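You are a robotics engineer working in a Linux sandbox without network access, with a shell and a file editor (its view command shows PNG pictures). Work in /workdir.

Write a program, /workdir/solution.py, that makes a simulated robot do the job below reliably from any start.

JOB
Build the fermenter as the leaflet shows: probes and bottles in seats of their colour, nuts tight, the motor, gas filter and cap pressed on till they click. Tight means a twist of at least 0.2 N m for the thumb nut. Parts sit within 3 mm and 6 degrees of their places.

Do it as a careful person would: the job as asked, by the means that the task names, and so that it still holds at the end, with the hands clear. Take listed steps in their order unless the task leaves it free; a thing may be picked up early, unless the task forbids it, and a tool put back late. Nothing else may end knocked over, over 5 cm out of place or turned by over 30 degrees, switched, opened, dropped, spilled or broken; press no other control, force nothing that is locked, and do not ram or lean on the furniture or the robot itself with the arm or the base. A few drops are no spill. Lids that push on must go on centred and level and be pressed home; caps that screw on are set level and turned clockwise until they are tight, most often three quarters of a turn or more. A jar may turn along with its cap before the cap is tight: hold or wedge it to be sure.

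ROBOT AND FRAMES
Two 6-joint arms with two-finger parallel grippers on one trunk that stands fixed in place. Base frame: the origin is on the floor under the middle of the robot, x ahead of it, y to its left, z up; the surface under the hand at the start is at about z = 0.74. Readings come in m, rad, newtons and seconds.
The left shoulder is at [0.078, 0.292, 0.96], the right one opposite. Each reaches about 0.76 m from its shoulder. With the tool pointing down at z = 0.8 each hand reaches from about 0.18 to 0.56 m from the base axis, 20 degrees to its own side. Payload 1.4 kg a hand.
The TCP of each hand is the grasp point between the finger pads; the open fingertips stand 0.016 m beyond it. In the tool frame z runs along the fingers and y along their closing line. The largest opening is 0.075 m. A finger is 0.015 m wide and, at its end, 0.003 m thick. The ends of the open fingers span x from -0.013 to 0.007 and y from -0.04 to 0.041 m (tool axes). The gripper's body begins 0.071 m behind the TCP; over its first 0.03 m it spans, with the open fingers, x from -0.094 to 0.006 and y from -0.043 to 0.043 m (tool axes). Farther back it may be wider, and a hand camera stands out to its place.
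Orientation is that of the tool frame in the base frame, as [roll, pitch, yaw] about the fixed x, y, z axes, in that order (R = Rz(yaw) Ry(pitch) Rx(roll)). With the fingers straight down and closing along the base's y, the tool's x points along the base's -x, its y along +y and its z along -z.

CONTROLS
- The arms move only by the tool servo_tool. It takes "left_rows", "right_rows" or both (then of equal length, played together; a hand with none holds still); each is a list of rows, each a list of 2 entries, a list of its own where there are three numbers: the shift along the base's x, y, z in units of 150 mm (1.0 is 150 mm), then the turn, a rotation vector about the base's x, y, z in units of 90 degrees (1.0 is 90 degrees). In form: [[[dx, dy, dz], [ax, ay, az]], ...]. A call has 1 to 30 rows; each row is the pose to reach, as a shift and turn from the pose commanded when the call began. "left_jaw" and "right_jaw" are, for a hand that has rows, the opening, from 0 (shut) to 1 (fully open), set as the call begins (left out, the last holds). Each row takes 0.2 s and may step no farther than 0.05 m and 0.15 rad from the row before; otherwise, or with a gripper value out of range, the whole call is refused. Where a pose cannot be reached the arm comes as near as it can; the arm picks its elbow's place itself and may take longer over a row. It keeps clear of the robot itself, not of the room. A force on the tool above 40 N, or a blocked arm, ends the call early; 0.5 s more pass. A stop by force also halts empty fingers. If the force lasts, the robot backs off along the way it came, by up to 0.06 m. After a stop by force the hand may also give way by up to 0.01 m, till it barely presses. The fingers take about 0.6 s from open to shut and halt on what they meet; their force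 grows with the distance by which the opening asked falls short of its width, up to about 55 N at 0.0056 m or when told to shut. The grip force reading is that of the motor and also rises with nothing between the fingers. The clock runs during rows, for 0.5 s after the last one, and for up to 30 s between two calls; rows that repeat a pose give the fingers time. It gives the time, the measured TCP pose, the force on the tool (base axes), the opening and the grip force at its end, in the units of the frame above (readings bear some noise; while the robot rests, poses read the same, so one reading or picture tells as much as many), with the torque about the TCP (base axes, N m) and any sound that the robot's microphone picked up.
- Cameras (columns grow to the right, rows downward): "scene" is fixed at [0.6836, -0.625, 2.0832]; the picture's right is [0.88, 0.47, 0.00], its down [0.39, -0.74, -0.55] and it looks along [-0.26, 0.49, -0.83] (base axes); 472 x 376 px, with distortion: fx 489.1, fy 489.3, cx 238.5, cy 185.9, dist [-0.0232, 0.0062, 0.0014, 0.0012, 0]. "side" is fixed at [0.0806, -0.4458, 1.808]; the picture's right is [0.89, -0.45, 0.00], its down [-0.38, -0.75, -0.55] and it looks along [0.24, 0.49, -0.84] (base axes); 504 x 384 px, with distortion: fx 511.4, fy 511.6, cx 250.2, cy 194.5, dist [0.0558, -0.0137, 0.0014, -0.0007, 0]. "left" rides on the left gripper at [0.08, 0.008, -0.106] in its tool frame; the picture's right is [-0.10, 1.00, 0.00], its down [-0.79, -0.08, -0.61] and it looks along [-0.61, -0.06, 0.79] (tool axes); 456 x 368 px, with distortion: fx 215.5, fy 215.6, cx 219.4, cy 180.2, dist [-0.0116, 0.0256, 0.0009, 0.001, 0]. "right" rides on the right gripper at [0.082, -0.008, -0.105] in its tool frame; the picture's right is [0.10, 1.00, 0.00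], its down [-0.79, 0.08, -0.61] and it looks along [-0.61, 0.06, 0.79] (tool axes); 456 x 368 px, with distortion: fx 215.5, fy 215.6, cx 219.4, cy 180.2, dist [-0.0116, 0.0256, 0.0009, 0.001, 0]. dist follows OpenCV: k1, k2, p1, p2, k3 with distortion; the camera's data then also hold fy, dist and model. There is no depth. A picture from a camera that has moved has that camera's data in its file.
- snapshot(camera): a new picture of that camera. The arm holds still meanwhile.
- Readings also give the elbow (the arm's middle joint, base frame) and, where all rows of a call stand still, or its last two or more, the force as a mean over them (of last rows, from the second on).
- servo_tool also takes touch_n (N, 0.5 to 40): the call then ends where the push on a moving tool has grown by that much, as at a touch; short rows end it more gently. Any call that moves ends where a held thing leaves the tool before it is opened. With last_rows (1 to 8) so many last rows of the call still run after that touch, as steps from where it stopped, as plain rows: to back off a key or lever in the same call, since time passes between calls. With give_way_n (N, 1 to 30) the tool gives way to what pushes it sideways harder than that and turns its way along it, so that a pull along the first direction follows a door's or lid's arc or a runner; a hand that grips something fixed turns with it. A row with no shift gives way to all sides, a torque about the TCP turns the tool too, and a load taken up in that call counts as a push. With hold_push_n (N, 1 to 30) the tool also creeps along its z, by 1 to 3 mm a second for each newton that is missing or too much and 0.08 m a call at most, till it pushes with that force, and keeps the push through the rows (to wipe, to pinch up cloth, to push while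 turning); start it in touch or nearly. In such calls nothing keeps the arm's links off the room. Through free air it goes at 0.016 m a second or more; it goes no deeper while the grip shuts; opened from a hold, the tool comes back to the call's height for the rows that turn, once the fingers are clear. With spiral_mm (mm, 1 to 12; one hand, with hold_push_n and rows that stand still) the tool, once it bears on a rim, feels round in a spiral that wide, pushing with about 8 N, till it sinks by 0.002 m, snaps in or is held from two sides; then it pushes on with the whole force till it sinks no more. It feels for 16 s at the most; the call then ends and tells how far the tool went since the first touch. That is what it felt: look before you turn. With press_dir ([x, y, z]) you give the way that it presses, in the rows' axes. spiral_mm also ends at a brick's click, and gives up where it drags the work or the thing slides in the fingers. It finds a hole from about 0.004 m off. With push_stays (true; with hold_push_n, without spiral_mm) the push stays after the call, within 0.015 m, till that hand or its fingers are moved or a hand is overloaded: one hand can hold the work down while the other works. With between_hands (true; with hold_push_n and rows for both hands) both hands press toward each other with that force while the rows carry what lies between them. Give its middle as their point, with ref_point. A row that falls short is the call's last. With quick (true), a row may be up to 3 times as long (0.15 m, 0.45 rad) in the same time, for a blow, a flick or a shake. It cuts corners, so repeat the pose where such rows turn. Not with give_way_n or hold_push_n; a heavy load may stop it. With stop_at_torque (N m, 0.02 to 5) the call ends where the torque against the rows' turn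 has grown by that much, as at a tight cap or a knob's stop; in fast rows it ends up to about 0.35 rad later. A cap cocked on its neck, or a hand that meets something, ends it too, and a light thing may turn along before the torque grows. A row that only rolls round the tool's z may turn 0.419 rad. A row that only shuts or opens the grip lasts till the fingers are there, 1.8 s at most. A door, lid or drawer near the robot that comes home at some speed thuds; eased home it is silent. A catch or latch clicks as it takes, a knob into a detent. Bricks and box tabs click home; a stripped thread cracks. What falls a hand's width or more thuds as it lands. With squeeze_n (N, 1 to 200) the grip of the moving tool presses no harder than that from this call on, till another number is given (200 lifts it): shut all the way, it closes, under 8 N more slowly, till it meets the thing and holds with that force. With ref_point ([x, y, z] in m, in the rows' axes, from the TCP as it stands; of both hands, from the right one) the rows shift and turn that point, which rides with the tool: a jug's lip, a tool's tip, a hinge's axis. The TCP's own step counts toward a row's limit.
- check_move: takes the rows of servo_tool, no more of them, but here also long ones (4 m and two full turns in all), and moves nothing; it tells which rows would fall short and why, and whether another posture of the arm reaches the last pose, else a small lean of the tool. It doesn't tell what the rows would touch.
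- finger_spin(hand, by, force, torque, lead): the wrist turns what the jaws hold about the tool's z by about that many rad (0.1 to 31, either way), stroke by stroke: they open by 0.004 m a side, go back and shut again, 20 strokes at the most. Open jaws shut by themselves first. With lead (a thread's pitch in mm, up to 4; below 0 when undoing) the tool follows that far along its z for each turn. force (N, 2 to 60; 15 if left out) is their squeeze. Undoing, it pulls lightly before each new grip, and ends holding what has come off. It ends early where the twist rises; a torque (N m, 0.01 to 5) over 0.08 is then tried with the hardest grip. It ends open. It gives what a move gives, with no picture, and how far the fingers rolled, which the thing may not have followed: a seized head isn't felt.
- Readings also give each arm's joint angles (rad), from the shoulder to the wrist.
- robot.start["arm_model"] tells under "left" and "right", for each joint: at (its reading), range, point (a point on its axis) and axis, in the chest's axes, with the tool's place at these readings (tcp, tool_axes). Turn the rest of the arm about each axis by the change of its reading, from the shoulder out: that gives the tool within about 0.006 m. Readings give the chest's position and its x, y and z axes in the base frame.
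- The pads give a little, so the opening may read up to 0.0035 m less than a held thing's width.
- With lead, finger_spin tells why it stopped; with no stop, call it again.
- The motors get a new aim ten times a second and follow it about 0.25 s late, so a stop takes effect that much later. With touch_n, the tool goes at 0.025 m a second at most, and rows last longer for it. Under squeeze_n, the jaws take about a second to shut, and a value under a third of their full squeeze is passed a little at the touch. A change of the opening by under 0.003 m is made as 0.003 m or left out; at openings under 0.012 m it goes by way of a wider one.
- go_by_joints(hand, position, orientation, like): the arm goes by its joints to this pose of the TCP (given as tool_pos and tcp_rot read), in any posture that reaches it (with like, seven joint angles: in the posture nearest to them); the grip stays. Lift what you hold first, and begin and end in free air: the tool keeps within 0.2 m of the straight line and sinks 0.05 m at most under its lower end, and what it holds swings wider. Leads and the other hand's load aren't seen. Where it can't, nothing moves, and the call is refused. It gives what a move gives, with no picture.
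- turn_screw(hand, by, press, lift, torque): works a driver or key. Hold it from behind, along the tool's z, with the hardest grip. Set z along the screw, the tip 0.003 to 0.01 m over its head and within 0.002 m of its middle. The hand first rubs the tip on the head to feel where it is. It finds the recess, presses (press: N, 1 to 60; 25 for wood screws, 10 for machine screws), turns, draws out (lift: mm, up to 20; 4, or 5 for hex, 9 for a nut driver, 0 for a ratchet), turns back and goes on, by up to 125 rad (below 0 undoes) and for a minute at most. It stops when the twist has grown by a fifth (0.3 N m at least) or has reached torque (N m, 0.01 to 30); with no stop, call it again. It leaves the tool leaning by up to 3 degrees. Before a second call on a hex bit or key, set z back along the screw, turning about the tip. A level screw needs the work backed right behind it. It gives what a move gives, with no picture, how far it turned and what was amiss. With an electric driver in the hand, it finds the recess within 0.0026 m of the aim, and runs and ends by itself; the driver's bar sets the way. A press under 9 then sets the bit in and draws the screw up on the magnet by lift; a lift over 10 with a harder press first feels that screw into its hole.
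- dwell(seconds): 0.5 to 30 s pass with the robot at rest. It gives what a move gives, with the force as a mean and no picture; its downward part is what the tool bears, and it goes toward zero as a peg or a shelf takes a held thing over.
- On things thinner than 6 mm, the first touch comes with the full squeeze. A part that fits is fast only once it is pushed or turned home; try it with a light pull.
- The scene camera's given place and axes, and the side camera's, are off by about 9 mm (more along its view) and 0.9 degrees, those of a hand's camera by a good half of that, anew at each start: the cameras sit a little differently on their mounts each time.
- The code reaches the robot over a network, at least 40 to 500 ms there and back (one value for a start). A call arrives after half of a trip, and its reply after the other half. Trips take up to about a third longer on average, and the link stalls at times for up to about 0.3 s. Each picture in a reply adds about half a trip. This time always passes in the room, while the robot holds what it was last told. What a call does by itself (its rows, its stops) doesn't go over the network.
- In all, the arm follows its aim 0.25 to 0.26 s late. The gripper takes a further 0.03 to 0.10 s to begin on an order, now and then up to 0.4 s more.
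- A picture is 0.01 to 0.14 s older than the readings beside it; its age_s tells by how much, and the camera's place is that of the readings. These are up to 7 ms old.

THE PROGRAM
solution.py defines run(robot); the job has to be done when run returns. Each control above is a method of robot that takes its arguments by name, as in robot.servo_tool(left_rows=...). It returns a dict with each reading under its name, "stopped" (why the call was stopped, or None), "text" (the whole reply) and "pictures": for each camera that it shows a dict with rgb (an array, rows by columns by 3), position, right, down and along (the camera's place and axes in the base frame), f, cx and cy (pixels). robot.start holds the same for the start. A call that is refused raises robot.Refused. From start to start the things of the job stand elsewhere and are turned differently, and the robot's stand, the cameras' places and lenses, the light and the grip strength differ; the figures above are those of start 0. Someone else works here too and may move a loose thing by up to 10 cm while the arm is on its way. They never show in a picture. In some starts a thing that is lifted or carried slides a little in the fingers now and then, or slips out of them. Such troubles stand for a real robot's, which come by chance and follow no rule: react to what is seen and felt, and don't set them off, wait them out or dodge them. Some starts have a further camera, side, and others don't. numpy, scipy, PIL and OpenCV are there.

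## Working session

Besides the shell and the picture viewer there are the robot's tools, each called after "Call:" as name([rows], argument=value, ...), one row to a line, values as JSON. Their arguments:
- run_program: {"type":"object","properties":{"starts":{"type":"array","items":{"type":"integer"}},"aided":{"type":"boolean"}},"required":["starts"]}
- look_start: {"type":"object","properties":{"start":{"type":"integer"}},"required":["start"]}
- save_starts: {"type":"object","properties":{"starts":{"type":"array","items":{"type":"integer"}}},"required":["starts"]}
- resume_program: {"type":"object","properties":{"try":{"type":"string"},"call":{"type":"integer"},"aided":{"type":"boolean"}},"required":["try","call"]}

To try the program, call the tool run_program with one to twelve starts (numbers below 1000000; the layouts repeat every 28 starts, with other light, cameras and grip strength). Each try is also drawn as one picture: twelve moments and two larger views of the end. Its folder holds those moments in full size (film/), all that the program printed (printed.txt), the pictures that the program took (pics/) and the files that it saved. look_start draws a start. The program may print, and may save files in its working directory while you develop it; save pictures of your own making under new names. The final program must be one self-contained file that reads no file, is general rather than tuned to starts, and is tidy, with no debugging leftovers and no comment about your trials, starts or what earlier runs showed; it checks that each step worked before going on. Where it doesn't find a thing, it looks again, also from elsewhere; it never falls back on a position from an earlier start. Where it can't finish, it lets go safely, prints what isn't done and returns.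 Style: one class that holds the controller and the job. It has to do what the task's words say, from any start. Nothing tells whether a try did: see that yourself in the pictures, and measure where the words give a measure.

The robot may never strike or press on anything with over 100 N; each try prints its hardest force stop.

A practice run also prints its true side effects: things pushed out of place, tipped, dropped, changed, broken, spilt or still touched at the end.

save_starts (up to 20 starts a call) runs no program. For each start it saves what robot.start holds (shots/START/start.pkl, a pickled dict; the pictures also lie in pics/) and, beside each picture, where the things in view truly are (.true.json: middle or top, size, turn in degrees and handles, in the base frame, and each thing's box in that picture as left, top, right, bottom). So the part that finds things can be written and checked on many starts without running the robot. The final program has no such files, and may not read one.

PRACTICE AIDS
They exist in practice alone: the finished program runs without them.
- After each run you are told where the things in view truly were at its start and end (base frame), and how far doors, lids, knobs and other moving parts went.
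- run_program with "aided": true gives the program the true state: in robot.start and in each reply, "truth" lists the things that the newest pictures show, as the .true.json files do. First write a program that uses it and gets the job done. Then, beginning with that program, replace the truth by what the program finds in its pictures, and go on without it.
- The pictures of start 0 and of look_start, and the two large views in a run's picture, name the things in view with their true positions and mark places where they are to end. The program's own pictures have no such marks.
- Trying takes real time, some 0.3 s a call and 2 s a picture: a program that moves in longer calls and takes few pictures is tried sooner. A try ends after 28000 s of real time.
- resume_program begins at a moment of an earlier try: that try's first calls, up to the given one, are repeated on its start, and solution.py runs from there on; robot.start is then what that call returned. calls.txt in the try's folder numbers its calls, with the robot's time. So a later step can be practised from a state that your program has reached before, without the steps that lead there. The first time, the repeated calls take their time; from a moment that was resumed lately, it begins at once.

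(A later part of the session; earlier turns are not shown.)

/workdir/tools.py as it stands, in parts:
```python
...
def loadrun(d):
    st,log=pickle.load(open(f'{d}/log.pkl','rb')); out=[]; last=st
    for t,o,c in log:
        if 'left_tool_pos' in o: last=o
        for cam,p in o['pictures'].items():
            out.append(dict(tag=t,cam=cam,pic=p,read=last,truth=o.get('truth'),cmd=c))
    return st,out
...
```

```bash
cd /workdir; cat src/e_parts.py
```

```text
# ---------------------------------------------------------------- the hand

FULL_OPENING = 75 * MM
PINCH = np.array([-2.5, 0, 4]) * MM
MARGINS = np.array([0, 2, 4, 8, 16, 28]) * MM


def pointing(heading, tilt):
    """The attitude of a tool that leans from straight down toward a heading, its camera behind."""
    return hinge(UP, heading) @ hinge((0, 1, 0), np.pi - np.asarray(tilt))


def finger_shape(opening):
    tip = [(6, 0, 14.7), (6, 2.5, 14.7), (-3.3, 0, 16), (-3.3, 2, 16)]
    middle = [(6, 0, -12), (6, 7.3, -12), (-11.2, 0, 9.9), (-11.2, 2.5, 9.9)]
    root = [(6, 0, -50.6), (6, 23.4, -50.6), (-58.8, 0, -60), (-58.8, 22, -60), (6, 0, -60), (6, 23, -60)]
    return make_shape(blocks=[(np.add(corners, (0, opening / MM / 2, 0)) * (1, side, 1), "robot")
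                              for corners in (tip + middle, middle + root) for side in (-1, 1)])


def palm_shape(opening):
    inner, outer = opening / MM / 2 - 1, opening / MM / 2 + 25
    return make_shape(blocks=[(box(-94, 7, -48, 48, -100, -52), "void"), (box(-30, 7, inner, outer, -62, -44), "void"),
                              (box(-30, 7, -outer, -inner, -62, -44), "void")])


def hand_points(opening):
    """Points on the fingers, palm, wrist and camera, each with the share of a margin that it
    should keep above what lies under it."""
    points = []
    for z in (16, 13, 10, 5, 0, -6, -12, -18, -25, -31, -38, -44, -56):
        back = np.interp(z, (-44, -38, -25, -12, 0, 10, 16), (-94, -68, -43, -29, -18, -11, -3))
        thickness = np.interp(z, (-50, -12, 16), (23.5, 7.3, 2.3))
        xs = np.linspace(back, 6 if z < 16 else 2, int((6 - back) / 9) + 2)
        points += [(x, side * (opening / MM / 2 + y), z) for x in xs for y in (0, thickness) for side in (-1, 1)]
    points += itertools.product((-94, -60, -27, 6), (-46, -23, 0, 23, 46), (-54, -85))
    points += [(*np.add(polar(40, a), (-44, 0)), z) for a in range(0, 360, 45) for z in range(-120, -281, -32)]
    points += itertools.product((73, 88, 103), (-20, 0, 20), (-101, -133))
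    points += [(x, 0, -114) for x in range(10, 70, 12)]
    points = np.array(points, float) * MM
    return points, np.clip((5 * MM - points[:, 2]) / (50 * MM), 0, 1)


def crowding(reliefs, tools, points, shares):
    """For each tool pose, how many of the margins around the things its points break."""
    spots = points @ tools[:, :3, :3].swapaxes(1, 2) + tools[:, None, :3, 3]
    return (spots[..., 2:] < heights_at(reliefs, spots) + shares[:, None] * MARGINS).any(1).sum(1)


# ---------------------------------------------------------------- the parts (mm, degrees, newtons)

POSTS = [polar(77.9, angle) for angle in (0, 110, -110)]
PORTS = {paint: polar(36, 72 * k) for k, paint in enumerate(("red", "green", "blue", "yellow", "black"))}
SEATS = {"orange": (55.3, 110), "blue": (55.3, -110), "black": (-65.8, -112.8)}
RACK_FROM_BASE = (100.25, -248.35, 0)
RACK_HOLES = {"yellow probe": 0, "green tube": -45, "blue probe": -90, "condenser": -135, "black tube": -180}
WIDE_HOLE = 45
DECK, RACK_TOP, HEAD_TOP, PORT_TOP, BOSS_TOP, POST_TOP = 14.3, 120.3, 10.8, 22, 30, 148.3


def bottle_shape(paint):
    return make_shape([stack((18, 52.5, "white"), ((18, 11.2), 60.5, "white"), (13.5, 76, paint))])


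SHAPES = {
    "robot": make_shape([stack((48, 250, "robot"), at=(60, y), foot=119) for y in (-300, 300)],
                        [(box(-85, 163, -450, 450, 55, 119), "robot")]),
    "leaflet": make_shape(blocks=[([(x, y, z) for x, z in ((0, 5.5), (2, 4), (150.6, 265.5), (152.6, 264))
                                    for y in (-210, 210)], "paper")]),
    "base": make_shape([tube(60.4, 65.7, DECK, 41, "black"), tube(11.2, 15.4, DECK, 34.2, "black", SEATS["black"])]
                       + [tube(18.5, 22.3, DECK, 34.1, paint, SEATS[paint]) for paint in ("orange", "blue")]
                       + [stack((3.9, POST_TOP, "steel"), at=post, foot=DECK) for post in POSTS],
                       [(box(-87.5, 97.3, -135.2, 134.6, 5.3, DECK), "white")]),
    "rack": make_shape([disc(14.6, RACK_TOP, "steel", (0, WIDE_HOLE))],
                       [(box(-24, 24, -206.8, 72.8, 100.3, RACK_TOP), "white"),
                        (box(-24, 24, -206.8, -201.6, 3.7, 100.3), "white"),
                        (box(-24, 24, 67.6, 72.8, 3.7, 100.3), "white"), (box(-34, 34, -206.8, 72.8, 0, 3.7), "white")]),
    "vessel": make_shape([tube(53.6, 58.1, 96.9, 105, "glass")]),
    "cage": make_shape([tube(43.1, 49.6, 1.5, 2.5, "steel"), tube(43.1, 49.6, 86, 87.6, "steel")]),
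    "ring": make_shape([(0, 0, [(59, 0, "red"), (62.8, 0, "red"), (62.8, 16, "red"), (51.9, 16, "red"),
                                (51.9, 10, "maroon"), (59, 10, "maroon"), (59, 0, "maroon")])]),
    "head": make_shape([tube(14.35, 18.85, HEAD_TOP, BOSS_TOP, "steel"), disc(14.35, HEAD_TOP, "void")]
                       + [tube(5.4, 10.35, HEAD_TOP, PORT_TOP, paint, at) for paint, at in PORTS.items()]
                       + [disc(5.4, HEAD_TOP, "void", at) for at in PORTS.values()]
                       + [disc(4.8, HEAD_TOP, "hole", post) for post in POSTS],
                       [([(*np.add(at, polar(radius, angle)), z) for z in (0, HEAD_TOP)
                          for at, radius, step in [((0, 0), 63.9, 10)] + [(post, 13.2, 20) for post in POSTS]
                          for angle in range(0, 360, step)], "steel")]),
    "nut": make_shape([(0, 0, [(r, z, "gold") for r, z in ((4.7, 0), (8.5, 0), (8.5, 8.5), (13.2, 8.5), (13.2, 19),
                                                           (4.7, 19), (4.7, 0))])]),
    "stirrer": make_shape([stack((8.2, 8.6, "steel"), (3, 96.5, "steel"), (13.6, 112.4, "steel"), (17.9, 134, "steel"),
                                 (5.7, 144, "gold"))]),
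    "yellow probe": make_shape([stack((2.4, 90.5, "steel"), (8.8, 120, "yellow"))]),
    "blue probe": make_shape([stack((4.9, 100.5, "glass"), (8.8, 131.6, "blue"), (4.7, 140, "gold"))]),
    "black tube": make_shape([stack((3, 108.4, "steel"), (8.8, 131.5, "black"), (2.6, 142, "steel"))]),
    "green tube": make_shape([stack((4.6, 17, "steel"), (3, 106.4, "steel"), (8.8, 135.7, "green"),
                                    (2.8, 146, "steel"))]),
    "condenser": make_shape([stack((4.6, 24.3, "steel"), (8.8, 43.4, "red"), (11, 86.4, "steel"),
                                   ((11, 8.9), 89.4, "steel"), (5.9, 100, "steel"))]),
    "motor": make_shape([stack((16, 12.3, "steel"), (19.6, 51.3, "black"), ((19.6, 13.9), 56.8, "black"),
                               (7.9, 57, "steel"))]),
    "cap": make_shape([stack((11.85, 17.2, "red"))]),
    "filter": make_shape([(0, 0, [(0, 0, "white"), (7.8, 0, "white"), (7.8, 14, "white"), (13, 14, "white"),
                                  (13, 20.5, "white"), (11.1, 24.4, "white"), (7, 24.4, "green"),
                                  (2.1, 24.4, "white"), (2.1, 35, "white"), (0, 35, "white")])]),
    "acid bottle": bottle_shape("orange"),
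    "alkali bottle": bottle_shape("blue"),
    "vial": make_shape([stack((10.9, 42, "beige"), ((10.9, 7.5), 48.7, "beige"), (9.3, 64, "black"))]),
}


def step(name, parent, seat, gates, pinch, width, wall=0, tilts=(-20, 50), weight=0.2, push=4, lies=None):
    """One step of the leaflet.

    seat: where the part's foot ends, in the frame of its parent.
    gates: the narrow places on the way there, as (height on the part, height on the parent).
    pinch, width, wall: the height, thickness and distance from the axis of what the fingers take.
    tilts: how far the hand may lean against the part's axis.
    lies: the height of the foot and the slope of the axis when the part lies on its side.
    """
    return Record(name=name, parent=parent, seat=np.array(seat) * MM, gates=np.array(gates) * MM, pinch=pinch * MM,
                  width=width * MM, wall=wall * MM, tilts=tilts, weight=weight, push=push, lies=lies)


def probe_step(name, paint, collar, pinch, width=17.6):
    return step(name, "head", (*PORTS[paint], PORT_TOP - collar), [(0, PORT_TOP)], pinch, width, tilts=(-20, 40))


LEAFLET = [
    step("vessel", "base", (0, 0, DECK), [(0, 41)], 98, 4.5, wall=55.9, tilts=(-10, 40), weight=1.5),
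    step("cage", "vessel", (0, 0, 4), [(0, 105)], 93, 7, wall=46.8, tilts=(-10, 45), weight=0.5),
    step("ring", "vessel", (0, 0, 95), [(0, 105)], 17, 11, wall=57.4, tilts=(-10, 35)),
    step("head", "base", (0, 0, 125), [(0, POST_TOP)], 30, 37.7, tilts=(0, 35), weight=2.5),
    *[step("nut", "base", (*post, 136), [(0, POST_TOP)], 18, 27) for post in POSTS],
    step("stirrer", "head", (0, 0, BOSS_TOP - 112.4), [(0, BOSS_TOP), (96.5, BOSS_TOP)], 129, 36, tilts=(-20, 40),
         weight=0.8),
    probe_step("green tube", "green", 106.4, 125),
    probe_step("black tube", "black", 108.4, 125),
    probe_step("blue probe", "blue", 100.5, 120),
    probe_step("yellow probe", "yellow", 90.5, 109),
    step("motor", "stirrer", (0, 0, 134), [(0, 144)], 42, 39.5, weight=1.0, push=28),
    probe_step("condenser", "red", 24.3, 78, width=22),
    step("cap", "condenser", (0, 0, 89.4), [(0, 100)], 16, 23.7, push=28),
    step("filter", "green tube", (0, 0, 135.7), [(0, 146)], 21, 26, push=28),
    step("acid bottle", "base", (*SEATS["orange"], DECK), [(0, 34.1)], 74, 27, weight=0.5, lies=(18, 0)),
    step("alkali bottle", "base", (*SEATS["blue"], DECK), [(0, 34.1)], 74, 27, weight=0.5, lies=(18, 0)),
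    step("vial", "base", (*SEATS["black"], DECK), [(0, 34.1)], 62, 18.6, lies=(11, 0)),
]


def grips(part, lying):
    """The poses of the tool in a part's frame in which it can be held, and the drawback of each."""
    tilts = np.arange(-90, 91, 5) if lying else np.arange(part.tilts[0], part.tilts[1] + 1, 5)
    sides = (-part.wall, part.wall) if part.wall else (0,)
    headings = range(0, 360, 18) if part.name == "head" else (0,)
    choices = list(itertools.product(tilts, sides, headings))
    tools = [pose((0, side, part.pinch)) @ pointing(heading * DEG, tilt * DEG) @ pose(-PINCH)
             for tilt, side, heading in choices]
    return np.array(tools), np.minimum(np.square((np.array(choices)[:, 0] - 8) / 18), 5)
```

View /workdir/start0/pics/000_scene.png

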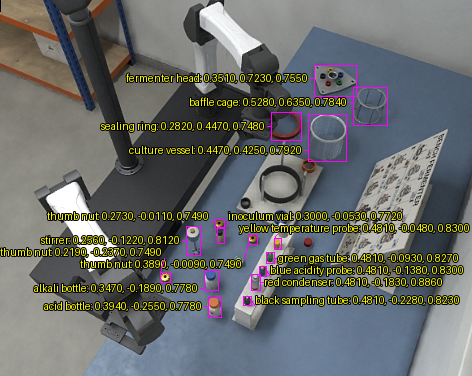

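```bash
cd /workdir; ls v runs; cat tools.py sheet.py kin.py ex5.py; cat armfit.py; cat par.json | tr -d ' \n' | head -c 4000
```

```text
runs:
003_start0
004_start27
005_start20
005_start27
006_start20
006_start27
006_start35
007_start27
008_start27
009_start27
010_start20
010_start27
011_start27

v:
a.png
b.png
c20.txt
c27.txt
c35.txt
leaf.png
import cv2, numpy as np, pickle, json, glob, os, sys
def up(img,s=2,interp=cv2.INTER_CUBIC): return cv2.resize(img,None,fx=s,fy=s,interpolation=interp)
def grid(imgs,cols):
    h=max(i.shape[0] for i in imgs); w=max(i.shape[1] for i in imgs)
    rows=(len(imgs)+cols-1)//cols
    G=np.zeros((rows*h,cols*w,3),np.uint8)
    for k,i in enumerate(imgs):
        G[(k//cols)*h:(k//cols)*h+i.shape[0],(k%cols)*w:(k%cols)*w+i.shape[1]]=i
    return G
def loadrun(d):
    st,log=pickle.load(open(f'{d}/log.pkl','rb')); out=[]; last=st
    for t,o,c in log:
        if 'left_tool_pos' in o: last=o
        for cam,p in o['pictures'].items():
            out.append(dict(tag=t,cam=cam,pic=p,read=last,truth=o.get('truth'),cmd=c))
    return st,out
def label(im,t):
    im=np.ascontiguousarray(im); cv2.putText(im,str(t),(3,14),cv2.FONT_HERSHEY_SIMPLEX,0.5,(0,255,255),1,cv2.LINE_AA); return im
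from tools import *
d=sys.argv[1]; idx=eval(sys.argv[2]); cols=int(sys.argv[3]); s=float(sys.argv[4]) if len(sys.argv)>4 else 1
st,V=loadrun(d)
cv2.imwrite(sys.argv[5] if len(sys.argv)>5 else 'v/a.png',grid([label(up(np.array(V[i]['pic']['rgb'])[::-1,::-1,::-1].astype(np.uint8),s),f"{i} {V[i]['tag']}") for i in idx],cols))
import numpy as np, cv2, pickle, time
from scipy.spatial.transform import Rotation as Rot
from scipy.optimize import least_squares
def rv(v): return cv2.Rodrigues(np.asarray(v,float))[0]
def logR(R): return Rot.from_matrix(R).as_rotvec()
def Rz(a): return rv([0,0,a])
def Ry(a): return rv([0,a,0])
def Rx(a): return rv([a,0,0])
DOWN=np.diag([-1.,1,-1])
def att(head,tilt=0.): return Rz(head)@Ry(-tilt)@DOWN
IDX=[0,1,3,4,5,6]
class Arm:
    def __init__(s,m,chest=(0,0,0.96)):
        s.at=np.array(m['at'])[IDX]; s.rng=np.array(m['range'])[IDX]
        s.pt=np.array(m['point'])[IDX]+chest; a=np.array(m['axis'])[IDX]; s.ax=a/np.linalg.norm(a,axis=1)[:,None]
        s.tcp=np.array(m['tcp'])+chest; U,_,V=np.linalg.svd(np.array(m['tool_axes']).T); s.R=U@V
    def fk(s,q,full=False):
        R=np.eye(3); t=np.zeros(3); P=[];A=[]
        for i in range(6):
            P.append(R@s.pt[i]+t); A.append(R@s.ax[i])
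            Q=rv(s.ax[i]*(q[i]-s.at[i])); t=t+R@(s.pt[i]-Q@s.pt[i]); R=R@Q
        p=R@s.tcp+t
        return (p,R@s.R,np.array(P),np.array(A)) if full else (p,R@s.R)
    def ik(s,p,R,q0=None,m=0.02):
        q=np.array(s.at if q0 is None else q0,float)
        for it in range(60):
            pp,RR,P,A=s.fk(q,True)
            e=np.r_[p-pp,0.2*logR(R@RR.T)]
            if np.linalg.norm(e)<1e-5: break
            J=np.vstack([np.cross(A,pp-P).T,0.2*A.T])
            d=np.linalg.solve(J.T@J+1e-4*np.eye(6),J.T@e)
            d*=min(1,0.5/np.abs(d).max())
            q=np.clip(q+d,s.rng[:,0]+m,s.rng[:,1]-m)
        return q,np.linalg.norm(e)
def camR(p):
    U,_,V=np.linalg.svd(np.array([p['right'],p['down'],p['along']],float).T); return U@V
def Kof(p): return np.array([[p['f'],0,p['cx']],[0,p.get('fy',p['f']),p['cy']],[0,0,1.]]),np.array(p.get('dist',[0]*5),float)
def rays(p,uv):
    K,D=Kof(p); n=cv2.undistortPoints(np.array(uv,float).reshape(-1,1,2),K,D).reshape(-1,2)
    return np.c_[n,np.ones(len(n))]@camR(p).T
def onz(p,uv,z):
    r=rays(p,uv); c=np.array(p['position']); return c+r*((z-c[2])/r[:,2])[:,None]
def proj(p,X):
    K,D=Kof(p); Y=(np.array(X,float).reshape(-1,3)-p['position'])@camR(p)
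    return cv2.projectPoints(Y,np.zeros(3),np.zeros(3),K,D)[0].reshape(-1,2)
def tri(l):
    A=np.zeros((3,3));b=np.zeros(3)
    for p,uv in l:
        r=rays(p,uv)[0]; r/=np.linalg.norm(r); M=np.eye(3)-np.outer(r,r); A+=M; b+=M@np.array(p['position'])
    return np.linalg.solve(A,b)
H=('left','right')
def run(robot):
    A={h:Arm(robot.start['arm_model'][h]) for h in H}; cmd={}; log=[]; rng=np.random.default_rng(1)
    def sync(h,p,R):
        o=robot.go_by_joints(hand=h,position=list(p),orientation=list(Rot.from_matrix(R).as_euler('xyz'))); cmd[h]=A[h].ik(np.array(p),R,np.array(o[h+'_joint angles'])[IDX])[0]; log.append(('sync',o,dict(cmd),None))
    def rows(tag,Q,**kw):
        a={}
        for h,qs in Q.items():
            p0,R0=A[h].fk(cmd[h]); a[h+'_rows']=[[list((p-p0)/.15),list(logR(R@R0.T)/(np.pi/2))] for p,R in map(A[h].fk,qs)]; cmd[h]=np.array(qs[-1])
        try: o=robot.servo_tool(**a,**kw)
        except robot.Refused: o=robot.servo_tool(**a,quick=True); o['quick']=1
        log.append((tag,o,dict(cmd),{h:q0[h] for h in Q}))
        if o['stopped'] or any('reach' in k for k in o): print(tag,o['text'][:300])
        return o
    def goto(T,n=12): rows('go',{h:[cmd[h]+(T[h]-cmd[h])*k/n for k in range(1,n+1)] for h in T})

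    sync('right',[.3,-.2,1.0],att(1.57,.6))
    for p,hd,t in (([.3,.05,.96],0,0),([.3,.05,.96],-1.57,0),([.3,.0,.96],.6,0)):
        sync('left',p,att(hd,t)); log.append(('hand',robot.snapshot(camera='right'),None,None))
    sync('right',[.25,-.5,1.0],att(0,.2))
    out=[]
    for y,z,hd,t in ((.09,.76,-90,0),(.09,.76,0,-20),(.09,.76,-150,15),(.09,.76,-150,0),(.09,.8,-90,0),(.09,.83,-90,0),(.09,.86,-90,0),(.09,.88,-90,0),(.09,.9,-90,0),(.3,.76,0,0),(.55,.76,90,0),(.62,.76,90,0)):
        p0=np.array([.32,y,.97]); R=att(np.radians(hd),np.radians(t))
        try: sync('left',p0,att(np.radians(np.clip(hd,-120,120)),.1))
        except robot.Refused as e: print('ref',y,hd); continue
        R0=A['left'].fk(cmd['left'])[1]; w=list(logR(R@R0.T)/(np.pi/2)); last=None
        for x in np.arange(.28,.09,-.01):
            o=robot.check_move(left_rows=[[list((np.array([xx,y,z])-p0)/.15),w] for xx in (max(x,.25),x)])
            if any('short' in k for k in o):
                last=o['text']
                if 'body' in last: break
        print(y,z,hd,t,round(x,2),(last or '')[:170].replace('\n',' '))
    pickle.dump((robot.start,[l[:3] for l in log]),open('log.pkl','wb'))
from coarse import *
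from kin import Arm
data=[]
for s in (27,20,35):
    th,R=pickle.load(open(f'fit{s}.pkl','rb')); st,log=pickle.load(open(f'runs/006_start{s}/log.pkl','rb'))
    dirs=[];last={h:np.array(st[h+'_joint angles'])[[0,1,3,4,5,6]] for h in HANDS};d={h:np.zeros(6) for h in HANDS}
    for t,o,c in log:
        if 'left_tool_pos' in o:
            for h in HANDS:
                q=np.array(o[h+'_joint angles'])[[0,1,3,4,5,6]]; d[h]=np.clip(d[h]+(q-last[h])/.01,-1,1); last[h]=q
        for cam in o['pictures']: dirs.append(dict(d))
    for r in R:
        if r.get('n',0)>60 and r['frac']>.5:
            A=Arm(st['arm_model'][r['h']]); p,Rm,P,Ax=A.fk(r['q'],True); J=np.vstack([Rm.T@np.cross(Ax,p-P).T,Rm.T@Ax.T])
            com=[(P[1]+P[2])/2,(P[2]+P[3])/2,P[4],p-Rm[:,2]*.12]; m=[1.4,1.0,.8,1.0]; first=[1,2,3,5]
            tau=np.array([sum(mm*9.81*np.cross(c-P[j],-UP)@Ax[j] for c,mm,f in zip(com,m,first) if f>=j) for j in range(6)])
            data.append(Record(g=(s,r['h']),A=A,q=r['q'],J=J,read=r['read'],tool=r['tool'],cov=r['cov'],d=dirs[r['i']][r['h']],tau=tau,i=r['i']))
G=sorted({d.g for d in data})

def cols(d):
    Rm=d.read[:3,:3]; p,_,P,Ax=d.A.fk(d.q,True); I=np.eye(3)
    def about(c,F): return np.vstack([Rm.T@np.cross(F.T,p-c).T,Rm.T@F])
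    Fs=[I]
    for j in range(6): Fs.append(Fs[-1]@rotation(d.A.ax[j]*(d.q[j]-d.A.at[j])))
    C={'o':(d.J,.05,1),'m':(np.diag([.001]*3+[.005]*3),1,1),'M':(np.diag([.005]*3+[.05]*3),1,1),'s':(d.J*d.tau,.02,0),'S':(d.J*d.tau,.005,1),'b':(d.J*d.d,.02,0),'B':(d.J*d.d,.004,1),'g':(d.J*(d.q-d.A.at),.02,1),
      't':(d.J*np.tanh(d.tau/.05),.02,0),'w':(np.c_[about(P[0],I)*.02,np.vstack([Rm.T,0*I])*.005],1,1),
      'l':(np.hstack([np.vstack([Rm.T@F,0*I]) for F in Fs]),.002,1),'a':(np.hstack([about(P[j],Fs[j]) for j in range(6)]),.01,1),
      'e':(np.c_[d.J*np.sin(d.q),d.J*np.cos(d.q)],.01,1),'E':(np.c_[d.J*np.sin(2*d.q),d.J*np.cos(2*d.q)],.01,1)}
    return C
for d in data: d.C=cols(d); d.e=twist(inverse(d.read)@d.tool); d.e[:3]-=np.cross(d.e[3:],d.e[:3])/2
def fit(model,show=False):
    off={};N=0
    for m in model:
        M,sg,per=data[0].C[m]
        for g in (G if per else [None]): off[m,g]=slice(N,N+M.shape[1]);N+=M.shape[1]
    A=np.zeros((len(data),6,N))
    for a,d in zip(A,data):
        for m in model: M,sg,per=d.C[m]; a[:,off[m,d.g if per else None]]=M*sg
    W=np.array([np.linalg.inv(np.linalg.cholesky(d.cov+np.diag([.0003]*3+[.001]*3)**2)) for d in data]); e=np.array([d.e for d in data]); w=np.ones(len(data))
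    for it in range(8):
        AA=((W@A)*w[:,None,None]).reshape(-1,N); b=((W@e[...,None])[...,0]*w[:,None]).ravel(); x=np.linalg.solve(AA.T@AA+np.eye(N),AA.T@b)
        for k,d in enumerate(data):
            dq=x[off['o',d.g]]*.05; e[k]=twist(inverse(pose(*d.A.fk(d.q+dq))@inverse(pose(*d.A.fk(d.q)))@d.read)@d.tool)+d.J@dq
        r=e-A@x; n=length((W@r[...,None])[...,0]); w=1/np.sqrt(1+(n/5)**2)
    print(model,'chi',np.median(n).round(2),'std',1.48*np.median(abs(r),0)*1000)
    if show:
        for (m,g),sl in off.items():
            if m in show: print(' ',m,g,(x[sl]*data[0].C[m][1]*(1000 if data[0].C[m][1]<1 else 1)).round(1))
    return r
if __name__=='__main__':
    for m in ('om','oM','oms','omsb','omsbg','omsbw','omsbl','omsba','omsbe','omsbt','omsbS','omsbB','omsbla','omsblae'): fit(m)
    fit('omsb','omsb')
{"finger.t0":14.727562915956259,"finger.ty":2.5443267535304033,"finger.t1":-3.281803441077691,"finger.m0":-12.02682796997489,"finger.my":7.318663053030283,"finger.m1":-11.221372358733346,"finger.m2":9.938141443182849,"finger.r0":-50.582514379325,"finger.ry":23.38206276379131,"finger.r1":-58.83428057956735,"finger.ry2":23.0,"bottle.r":17.98072686571172,"bottle.z":52.53479621292475,"bottle.rn":11.185088563068847,"bottle.z1":60.50969040678603,"bottle.rc":13.464804455320031,"base.t":14.460464960508675,"base.ri":60.40810720088569,"base.ro":65.65721984392064,"base.h":41.195097983707,"base.ox":55.34646382770444,"base.oy":109.87945073820528,"base.si":18.48638057797208,"base.so":22.323593918885102,"base.sh":34.14278854560163,"base.bx":55.31572533227584,"base.by":-109.99502501668564,"base.vx":-65.82510671313979,"base.vy":-112.77421272295216,"base.vi":11.123950651657031,"base.vo":15.370040976582738,"base.vh":34.25197940465429,"base.p0":78.27175503524902,"base.p1x":-26.353969328449868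,"base.p1y":73.20437280562714,"base.p2x":-26.535317105395496,"base.p2y":-73.25356852969935,"base.pr":3.9298534555234306,"base.ph":148.26832404953495,"base.x0":-87.53980070688976,"base.x1":97.27233116002712,"base.y0":-135.28651238790405,"base.y1":134.47542122847256,"black.rs":2.9542158816578596,"black.z":108.62206338056399,"black.r":8.785262722204772,"black.z2":131.53041124422393,"black.rg":2.6009948819869226,"blue.rs":4.906436320801909,"blue.z":100.71116189499904,"blue.r":8.818740979180522,"blue.z2":131.6241326855758,"blue.rg":4.680058323956801,"cage.ri":43.09832151329245,"cage.ro":49.538625212540005,"condenser.z":24.63608913874456,"condenser.rr":8.793625725871614,"condenser.z1":43.37135072002401,"condenser.r":10.983497028733481,"condenser.z2":86.40357004846001,"condenser.rt":8.910902297832244,"condenser.z3":89.39416722819742,"condenser.rg":5.889088910100666,"filter.rs":7.812239129886989,"filter.z1":24.47917288932423,"filter.g1":11.115905127882082,"filter.g0":7.029292793637837,"filter.rn":2.058549666446655,"green.rt":4.604195658544975,"green.zt":17.599389812167665,"green.rs":3.033311807326405,"green.z":106.73871662208725,"green.r":8.800436258149892,"green.z2":135.67661921508727,"green.rg":2.7593484915605506,"head.t":10.82043639357467,"head.R":35.93741529895446,"head.p0":77.59080161866119,"head.p1x":-26.404660597774104,"head.p1y":72.81352301521694,"head.p2x":-26.39553435326112,"head.p2y":-72.90136775448723,"head.disc":63.832229595678896,"head.ear":13.252670866298192,"head.bi":14.302927726756002,"head.bo":18.83764079384272,"head.a1":71.9710795319529,"head.a2":143.90383654289423,"head.a3":-143.97531868052596,"head.a4":-71.94619316778613,"head.pi":5.41906512732421,"head.po":10.341131926376825,"head.ph":22.03147250944199,"head.hr":4.760014724623918,"motor.rc":15.974838381687473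,"motor.z":12.394979441779101,"motor.r":19.563378808100705,"motor.z1":51.2556364107392,"motor.rt":13.884857692699999,"motor.z2":56.90443418060103,"motor.rg":7.924693913304863,"nut.ri":4.6551820290408985,"nut.rn":8.327663304226892,"nut.z":8.690348152454222,"nut.r":13.2299007514709,"rack.w":24.017426398133647,"rack.a":-206.8303240997868,"rack.b":72.84610716132413,"rack.h":120.38000760478918,"rack.u":100.25605760507631,"rack.e":5.191652364562758,"rack.f":3.6775946215906985,"rack.hr":14.611620494082711,"rack.fw":34.06260330867798,"rack.fa":-206.90915912963843,"rack.fb":72.7981181279402,"ring.ro":62.75280665297025,"ring.ri":51.903693866446,"stirrer.ri":8.19986533236436,"stirrer.zi":8.563735087723057,"stirrer.rs":2.9616925149662388,"stirrer.z1":96.76575612176762,"stirrer.rp":13.586229164191185,"stirrer.z2":112.63549657261461,"stirrer.r":17.924921462157442,"stirrer.z3":134.0111740191959,"stirrer.rg":5.717197879142828,"vessel.ri":53.59385844117878,"vessel.ro":58.12242723621795,"vessel.z":96.88693127053476,"vial.r":10.894774455917931,"vial.z":40.848044538074774,"vial.rn":7.1821576407610905,"vial.z1":48.71114093687494,"vial.rc":9.282021543908101,"yellow.rs":2.3630309145195456,"yellow.z":90.87329314673
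```

View /workdir/v/leaf.png

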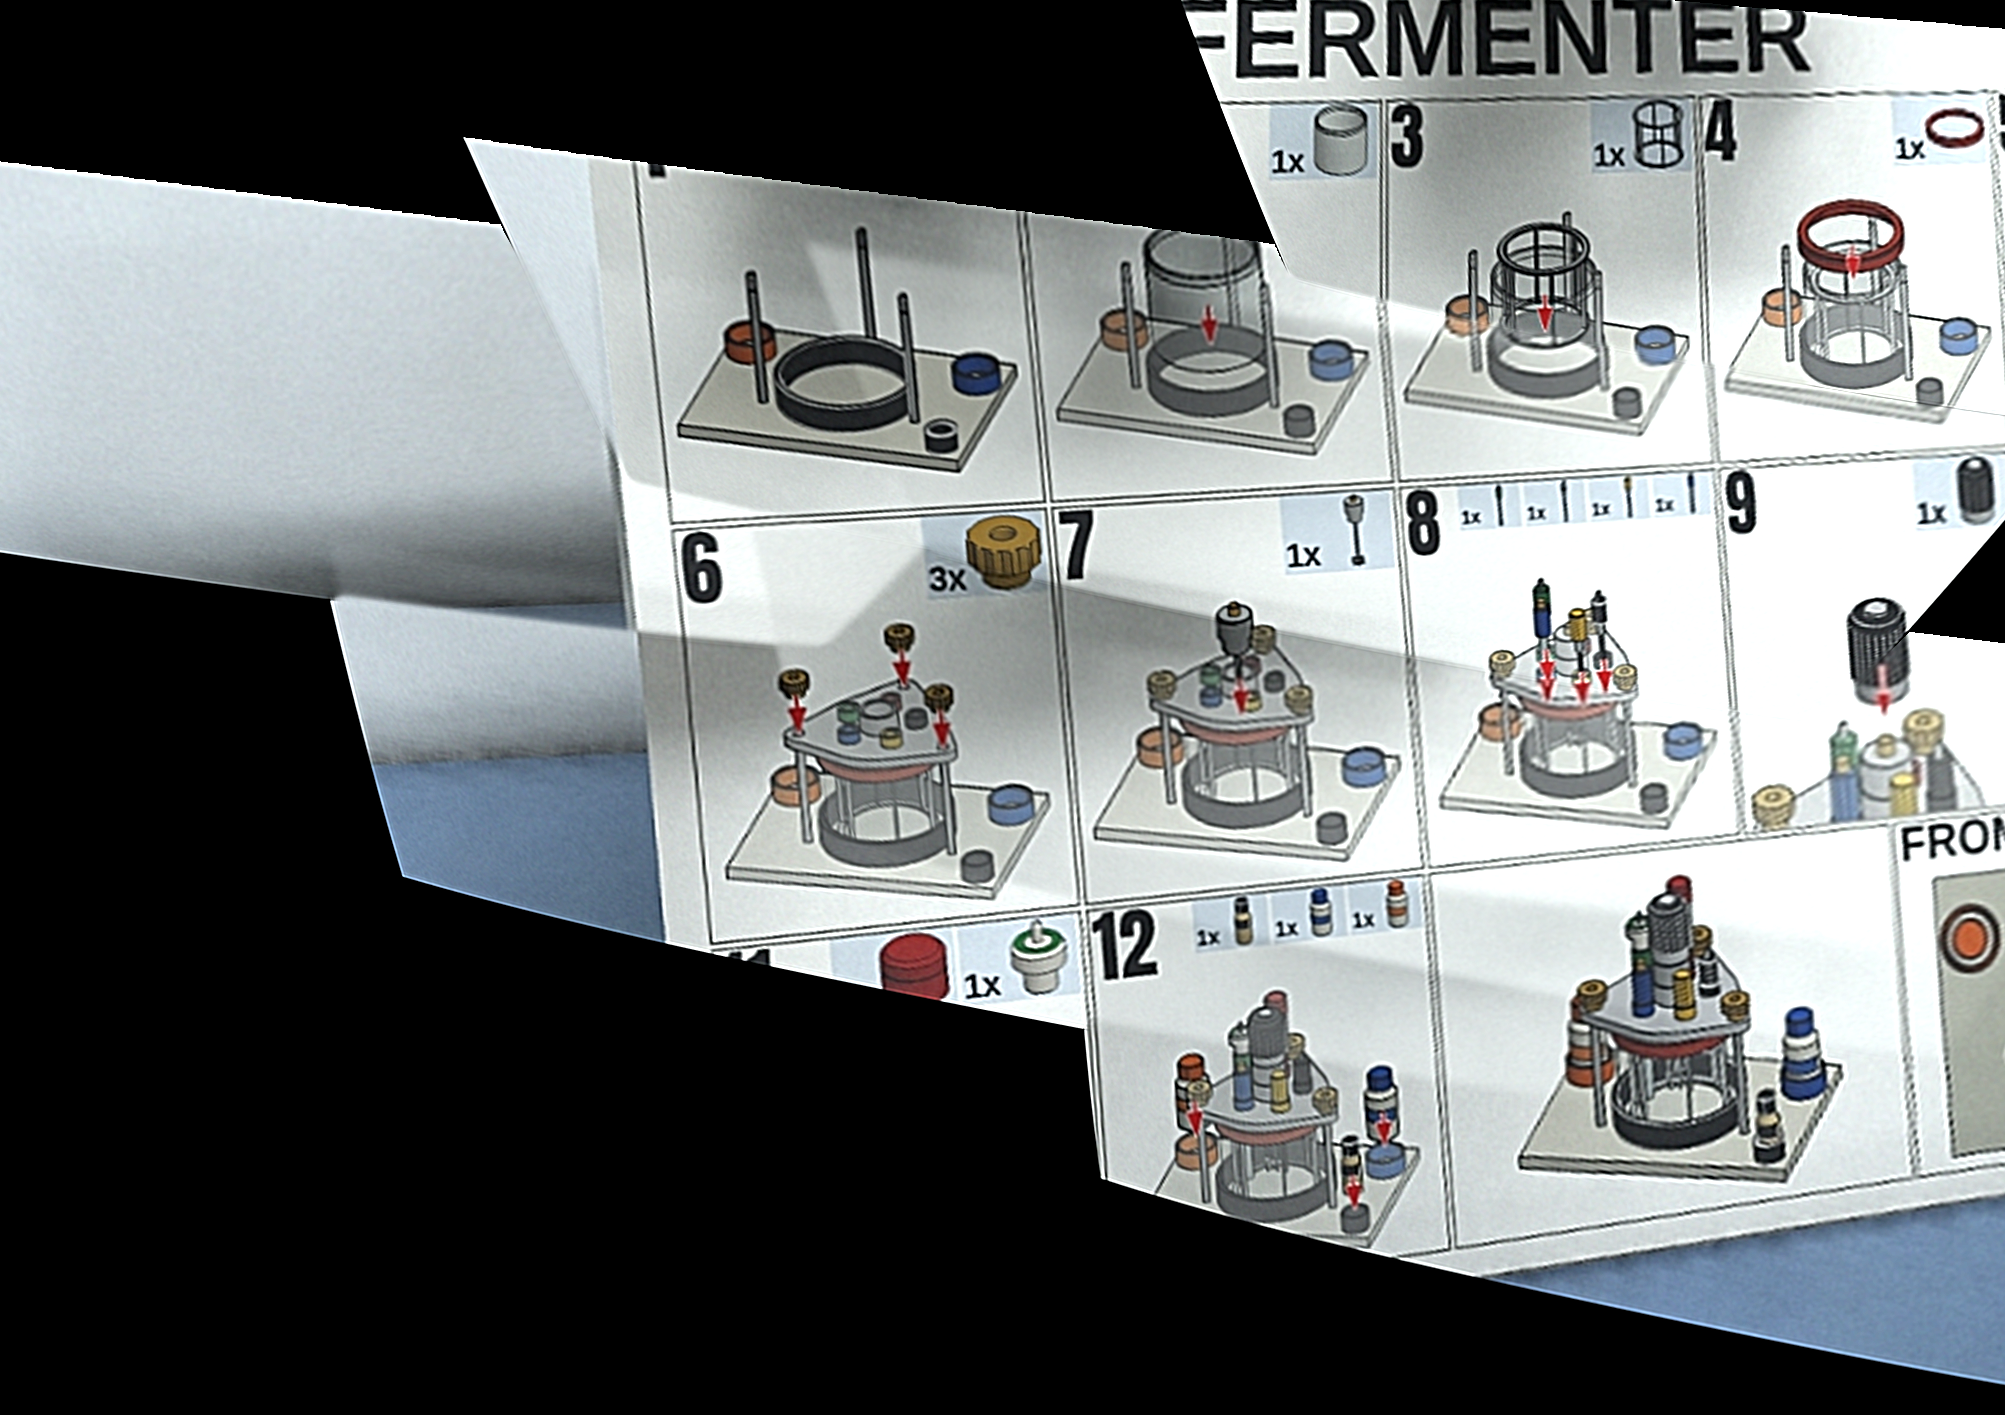

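```bash
cd /workdir; python -c "
from tools import *
st,V=loadrun('runs/006_start27')
print([(i,v['tag'],v['cam'][0]) for i,v in enumerate(V)])
print([k for k in st])
import pprint; pprint.pprint(st['arm_model'],width=200,compact=True)
"; cat ex1.py
```

```text
[(0, 'fermenter head', 'l'), (1, 'fermenter head', 'l'), (2, 'fermenter head', 'l'), (3, 'fermenter head', 'l'), (4, 'fermenter head', 'l'), (5, 'fermenter head', 'l'), (6, 'fermenter head', 'l'), (7, 'fermenter head', 'l'), (8, 'fermenter head', 'l'), (9, 'fermenter head', 'l'), (10, 'sealing ring', 'l'), (11, 'sealing ring', 'l'), (12, 'sealing ring', 'l'), (13, 'sealing ring', 'l'), (14, 'sealing ring', 'l'), (15, 'sealing ring', 'l'), (16, 'culture vessel', 'l'), (17, 'culture vessel', 'l'), (18, 'culture vessel', 'l'), (19, 'culture vessel', 'l'), (20, 'culture vessel', 'l'), (21, 'baffle cage', 'l'), (22, 'baffle cage', 'l'), (23, 'baffle cage', 'l'), (24, 'base', 'l'), (25, 'base', 'l'), (26, 'base', 'l'), (27, 'base', 'l'), (28, 'base', 'l'), (29, 'base', 'l'), (30, 'base', 'l'), (31, 'base', 'l'), (32, 'post', 'l'), (33, 'post', 'l'), (34, 'post', 'l'), (35, 'post', 'l'), (36, 'jaw', 'l'), (37, 'jaw', 'l'), (38, 'jaw', 'l'), (39, 'jaw', 'l'), (40, 'jaw', 'l'), (41, 'yellow temperature probe', 'r'), (42, 'yellow temperature probe', 'r'), (43, 'yellow temperature probe', 'r'), (44, 'blue acidity probe', 'r'), (45, 'blue acidity probe', 'r'), (46, 'black sampling tube', 'r'), (47, 'black sampling tube', 'r'), (48, 'black sampling tube', 'r'), (49, 'black sampling tube', 'r'), (50, 'acid bottle', 'r'), (51, 'acid bottle', 'r'), (52, 'acid bottle', 'r'), (53, 'acid bottle', 'r'), (54, 'inoculum vial', 'r'), (55, 'inoculum vial', 'r'), (56, 'inoculum vial', 'r'), (57, 'inoculum vial', 'r'), (58, 'thumb nut', 'r'),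 (59, 'thumb nut', 'r'), (60, 'thumb nut', 'r'), (61, 'thumb nut', 'r'), (62, 'stirrer', 'r'), (63, 'stirrer', 'r'), (64, 'area', 'r'), (65, 'area', 'r'), (66, 'area', 'r'), (67, 'area', 'r'), (68, 'area', 'r'), (69, 'area', 'r'), (70, 'area', 'r'), (71, 'snap', 's'), (72, 'snap', 's')]
['stopped', 'text', 'time_s', 'left_tool_pos', 'left_tcp_rot', 'left_ft_force', 'left_moment', 'left_opening', 'left_finger_force', 'left_joint angles', 'left_elbow', 'right_tool_pos', 'right_tcp_rot', 'right_ft_force', 'right_moment', 'right_opening', 'right_finger_force', 'right_joint angles', 'right_elbow', 'chest position', 'chest axes', 'truth', 'pictures', 'arm_model']
{'left': {'at': [0.67946, 0.1103, 0.0, 1.5584, 1.47253, 1.57638, 0.66864],
          'axis': [[0.0, 0.0, -1.0], [0.6284, 0.7779, 0.0], [0.0, 0.0, 0.0], [0.6284, 0.7779, 0.0], [0.6284, 0.7779, 0.0], [0.7779, -0.6284, 0.0003], [-0.0038, -0.0041, 1.0]],
          'point': [[0.06, 0.3, -0.0409], [0.0755, 0.2874, 0.0], [0.0755, 0.2874, 0.0], [0.0982, 0.2691, 0.2624], [0.2924, 0.1122, 0.2982], [0.3231, 0.0874, 0.2242], [0.2926, 0.1124, 0.1889]],
          'range': [[-2.58309, 3.01942], [-1.53589, 2.05949], [0.0, 0.0], [0.03491, 3.05433], [-1.53589, 1.53589], [0.03491, 3.10669], [-2.05949, 2.05949]],
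          'slides': [False, False, False, False, False, False, False],
          'tcp': [0.249, 0.1134, 0.0577],
          'tool_axes': [[-0.9999, 0.0109, -0.0037], [0.0109, 0.9999, 0.0042], [0.0038, 0.0041, -1.0]]},
 'right': {'at': [-0.64019, 0.09948, 0.0, 1.57813, 1.46136, 1.57446, -0.63198],
           'axis': [[0.0, 0.0, 1.0], [0.5973, 0.802, 0.0], [0.0, 0.0, 0.0], [0.5973, 0.802, 0.0], [0.5973, 0.802, 0.0], [-0.802, 0.5973, -0.0026], [-0.0001, -0.0044, -1.0]],
           'point': [[0.06, -0.3, -0.0409], [0.0761, -0.3119, 0.0], [0.0761, -0.3119, 0.0], [0.0971, -0.3276, 0.2627], [0.2976, -0.4769, 0.2962], [0.3294, -0.5006, 0.2223], [0.2977, -0.4772, 0.1869]],
           'range': [[-2.58309, 3.01942], [-1.53589, 2.05949], [0.0, 0.0], [0.03491, 3.05433], [-1.53589, 1.53589], [0.03491, 3.10669], [-2.05949, 2.05949]],
           'slides': [False, False, False, False, False, False, False],
           'tcp': [0.2537, -0.4774, 0.0559],
           'tool_axes': [[-1.0, 0.0081, 0.0001], [0.0081, 1.0, -0.0044], [-0.0001, -0.0044, -1.0]]}}
def run(robot):
    e=Ex(robot); T={t['name']:np.array(t['centre']) for t in robot.start['truth']}
    obs=[(np.array(t['centre'][:2]),max(t['size'][:2])/2,t['foot_top_z'][1]) for t in robot.start['truth']]
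    Y=T['yellow temperature probe']; B=np.array([Y[0]-0.095,Y[1]+0.255,0.75])
    obs+=[(B[:2]+d,0.01,0.89) for d in ([0.08,0],[-0.03,0.075],[-0.03,-0.075])]+[(Y[:2]+[0,0.05],0.03,0.87)]
    A={h:Arm(robot.start['arm_model'][h]) for h in('left','right')}
    def view(h,name,X,heads,tilts,ahead=0.04,jaw=None):
        sh=np.array([0.06,0.3 if h=='left' else -0.3]); first=True
        for hd in heads:
          for t in tilts:
            R=att(np.arctan2(*(X[:2]-sh)[::-1])+np.radians(hd),np.radians(t)); p=X-R@[ahead,0,0.02]
            for pt,r,m in (([0,0,0.016],0.06,0.025),([0.08,0,-0.106],0.04,0.05),([-0.05,0,-0.07],0.09,0.04)):
                w=p+R@pt; top=max([0.77]+[z for c,rr,z in obs if np.hypot(*(w[:2]-c))<r+rr]); p[2]+=max(0,top+m-w[2])
            if A[h].ik(p,R,m=0.08)[1]>1e-3 or p[0]<0.2: continue
            c,Rc=e.cmd[h]
            def hi(p,R):
                for z in np.arange(0.985,p[2],-0.01):
                    if A[h].ik(np.r_[p[:2],z],R,m=0.05)[1]<1e-3: return np.r_[p[:2],z]
                return p
            e.move(h,hi(c,Rc),Rc); e.move(h,hi(p,R),R,jaw=jaw); o=e.move(h,p,R,hold=2)
            if any('reach' in k for k in o): e.cmd[h]=e.pose(h)
            e.snap(h,name)
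    for n in ('fermenter head',): view('left',n,T[n],(-90,-45,0,45,90),(0,30))
    for n in ('sealing ring','culture vessel','baffle cage'): view('left',n,T[n],(-50,0,50),(0,35),0.06)
    view('left','base',B+[0,0,0.03],(-60,0,50,100),(0,30),0.06)
    view('left','post',B+[0.08,0,0.12],(0,40),(10,40))
    e.move('left',[0.35,0.3,1.0],att(0,0.3));e.move('left',[0.3,0.5,1.0],att(0.5,0.3))
    for j in (0.75,0.5,0.25,0.1,0):
        e.move('left',[0.3,0.5,1.0],jaw=j,hold=5); e.snap('left','jaw')
    for n in ('yellow temperature probe','blue acidity probe','black sampling tube'): view('right',n,T[n]+[0,0,0.05],(-20,20),(5,45),0.03)
    for n in ('acid bottle','inoculum vial','thumb nut','stirrer'): view('right',n,T[n],(-30,30),(0,35))
    for x,y in ((0.28,-0.1),(0.28,-0.25),(0.4,-0.35),(0.55,-0.2)): view('right','area',np.array([x,y,0.75]),(0,),(0,35))
    e.snap('scene');e.snap('side')
    e.save()
    print(' '*3000)
```

```bash
cd /workdir; python sheet.py runs/006_start27 "[4,12,18,22,26,27,42,51,63]" 3 1.1
```

```text
(no output)
```

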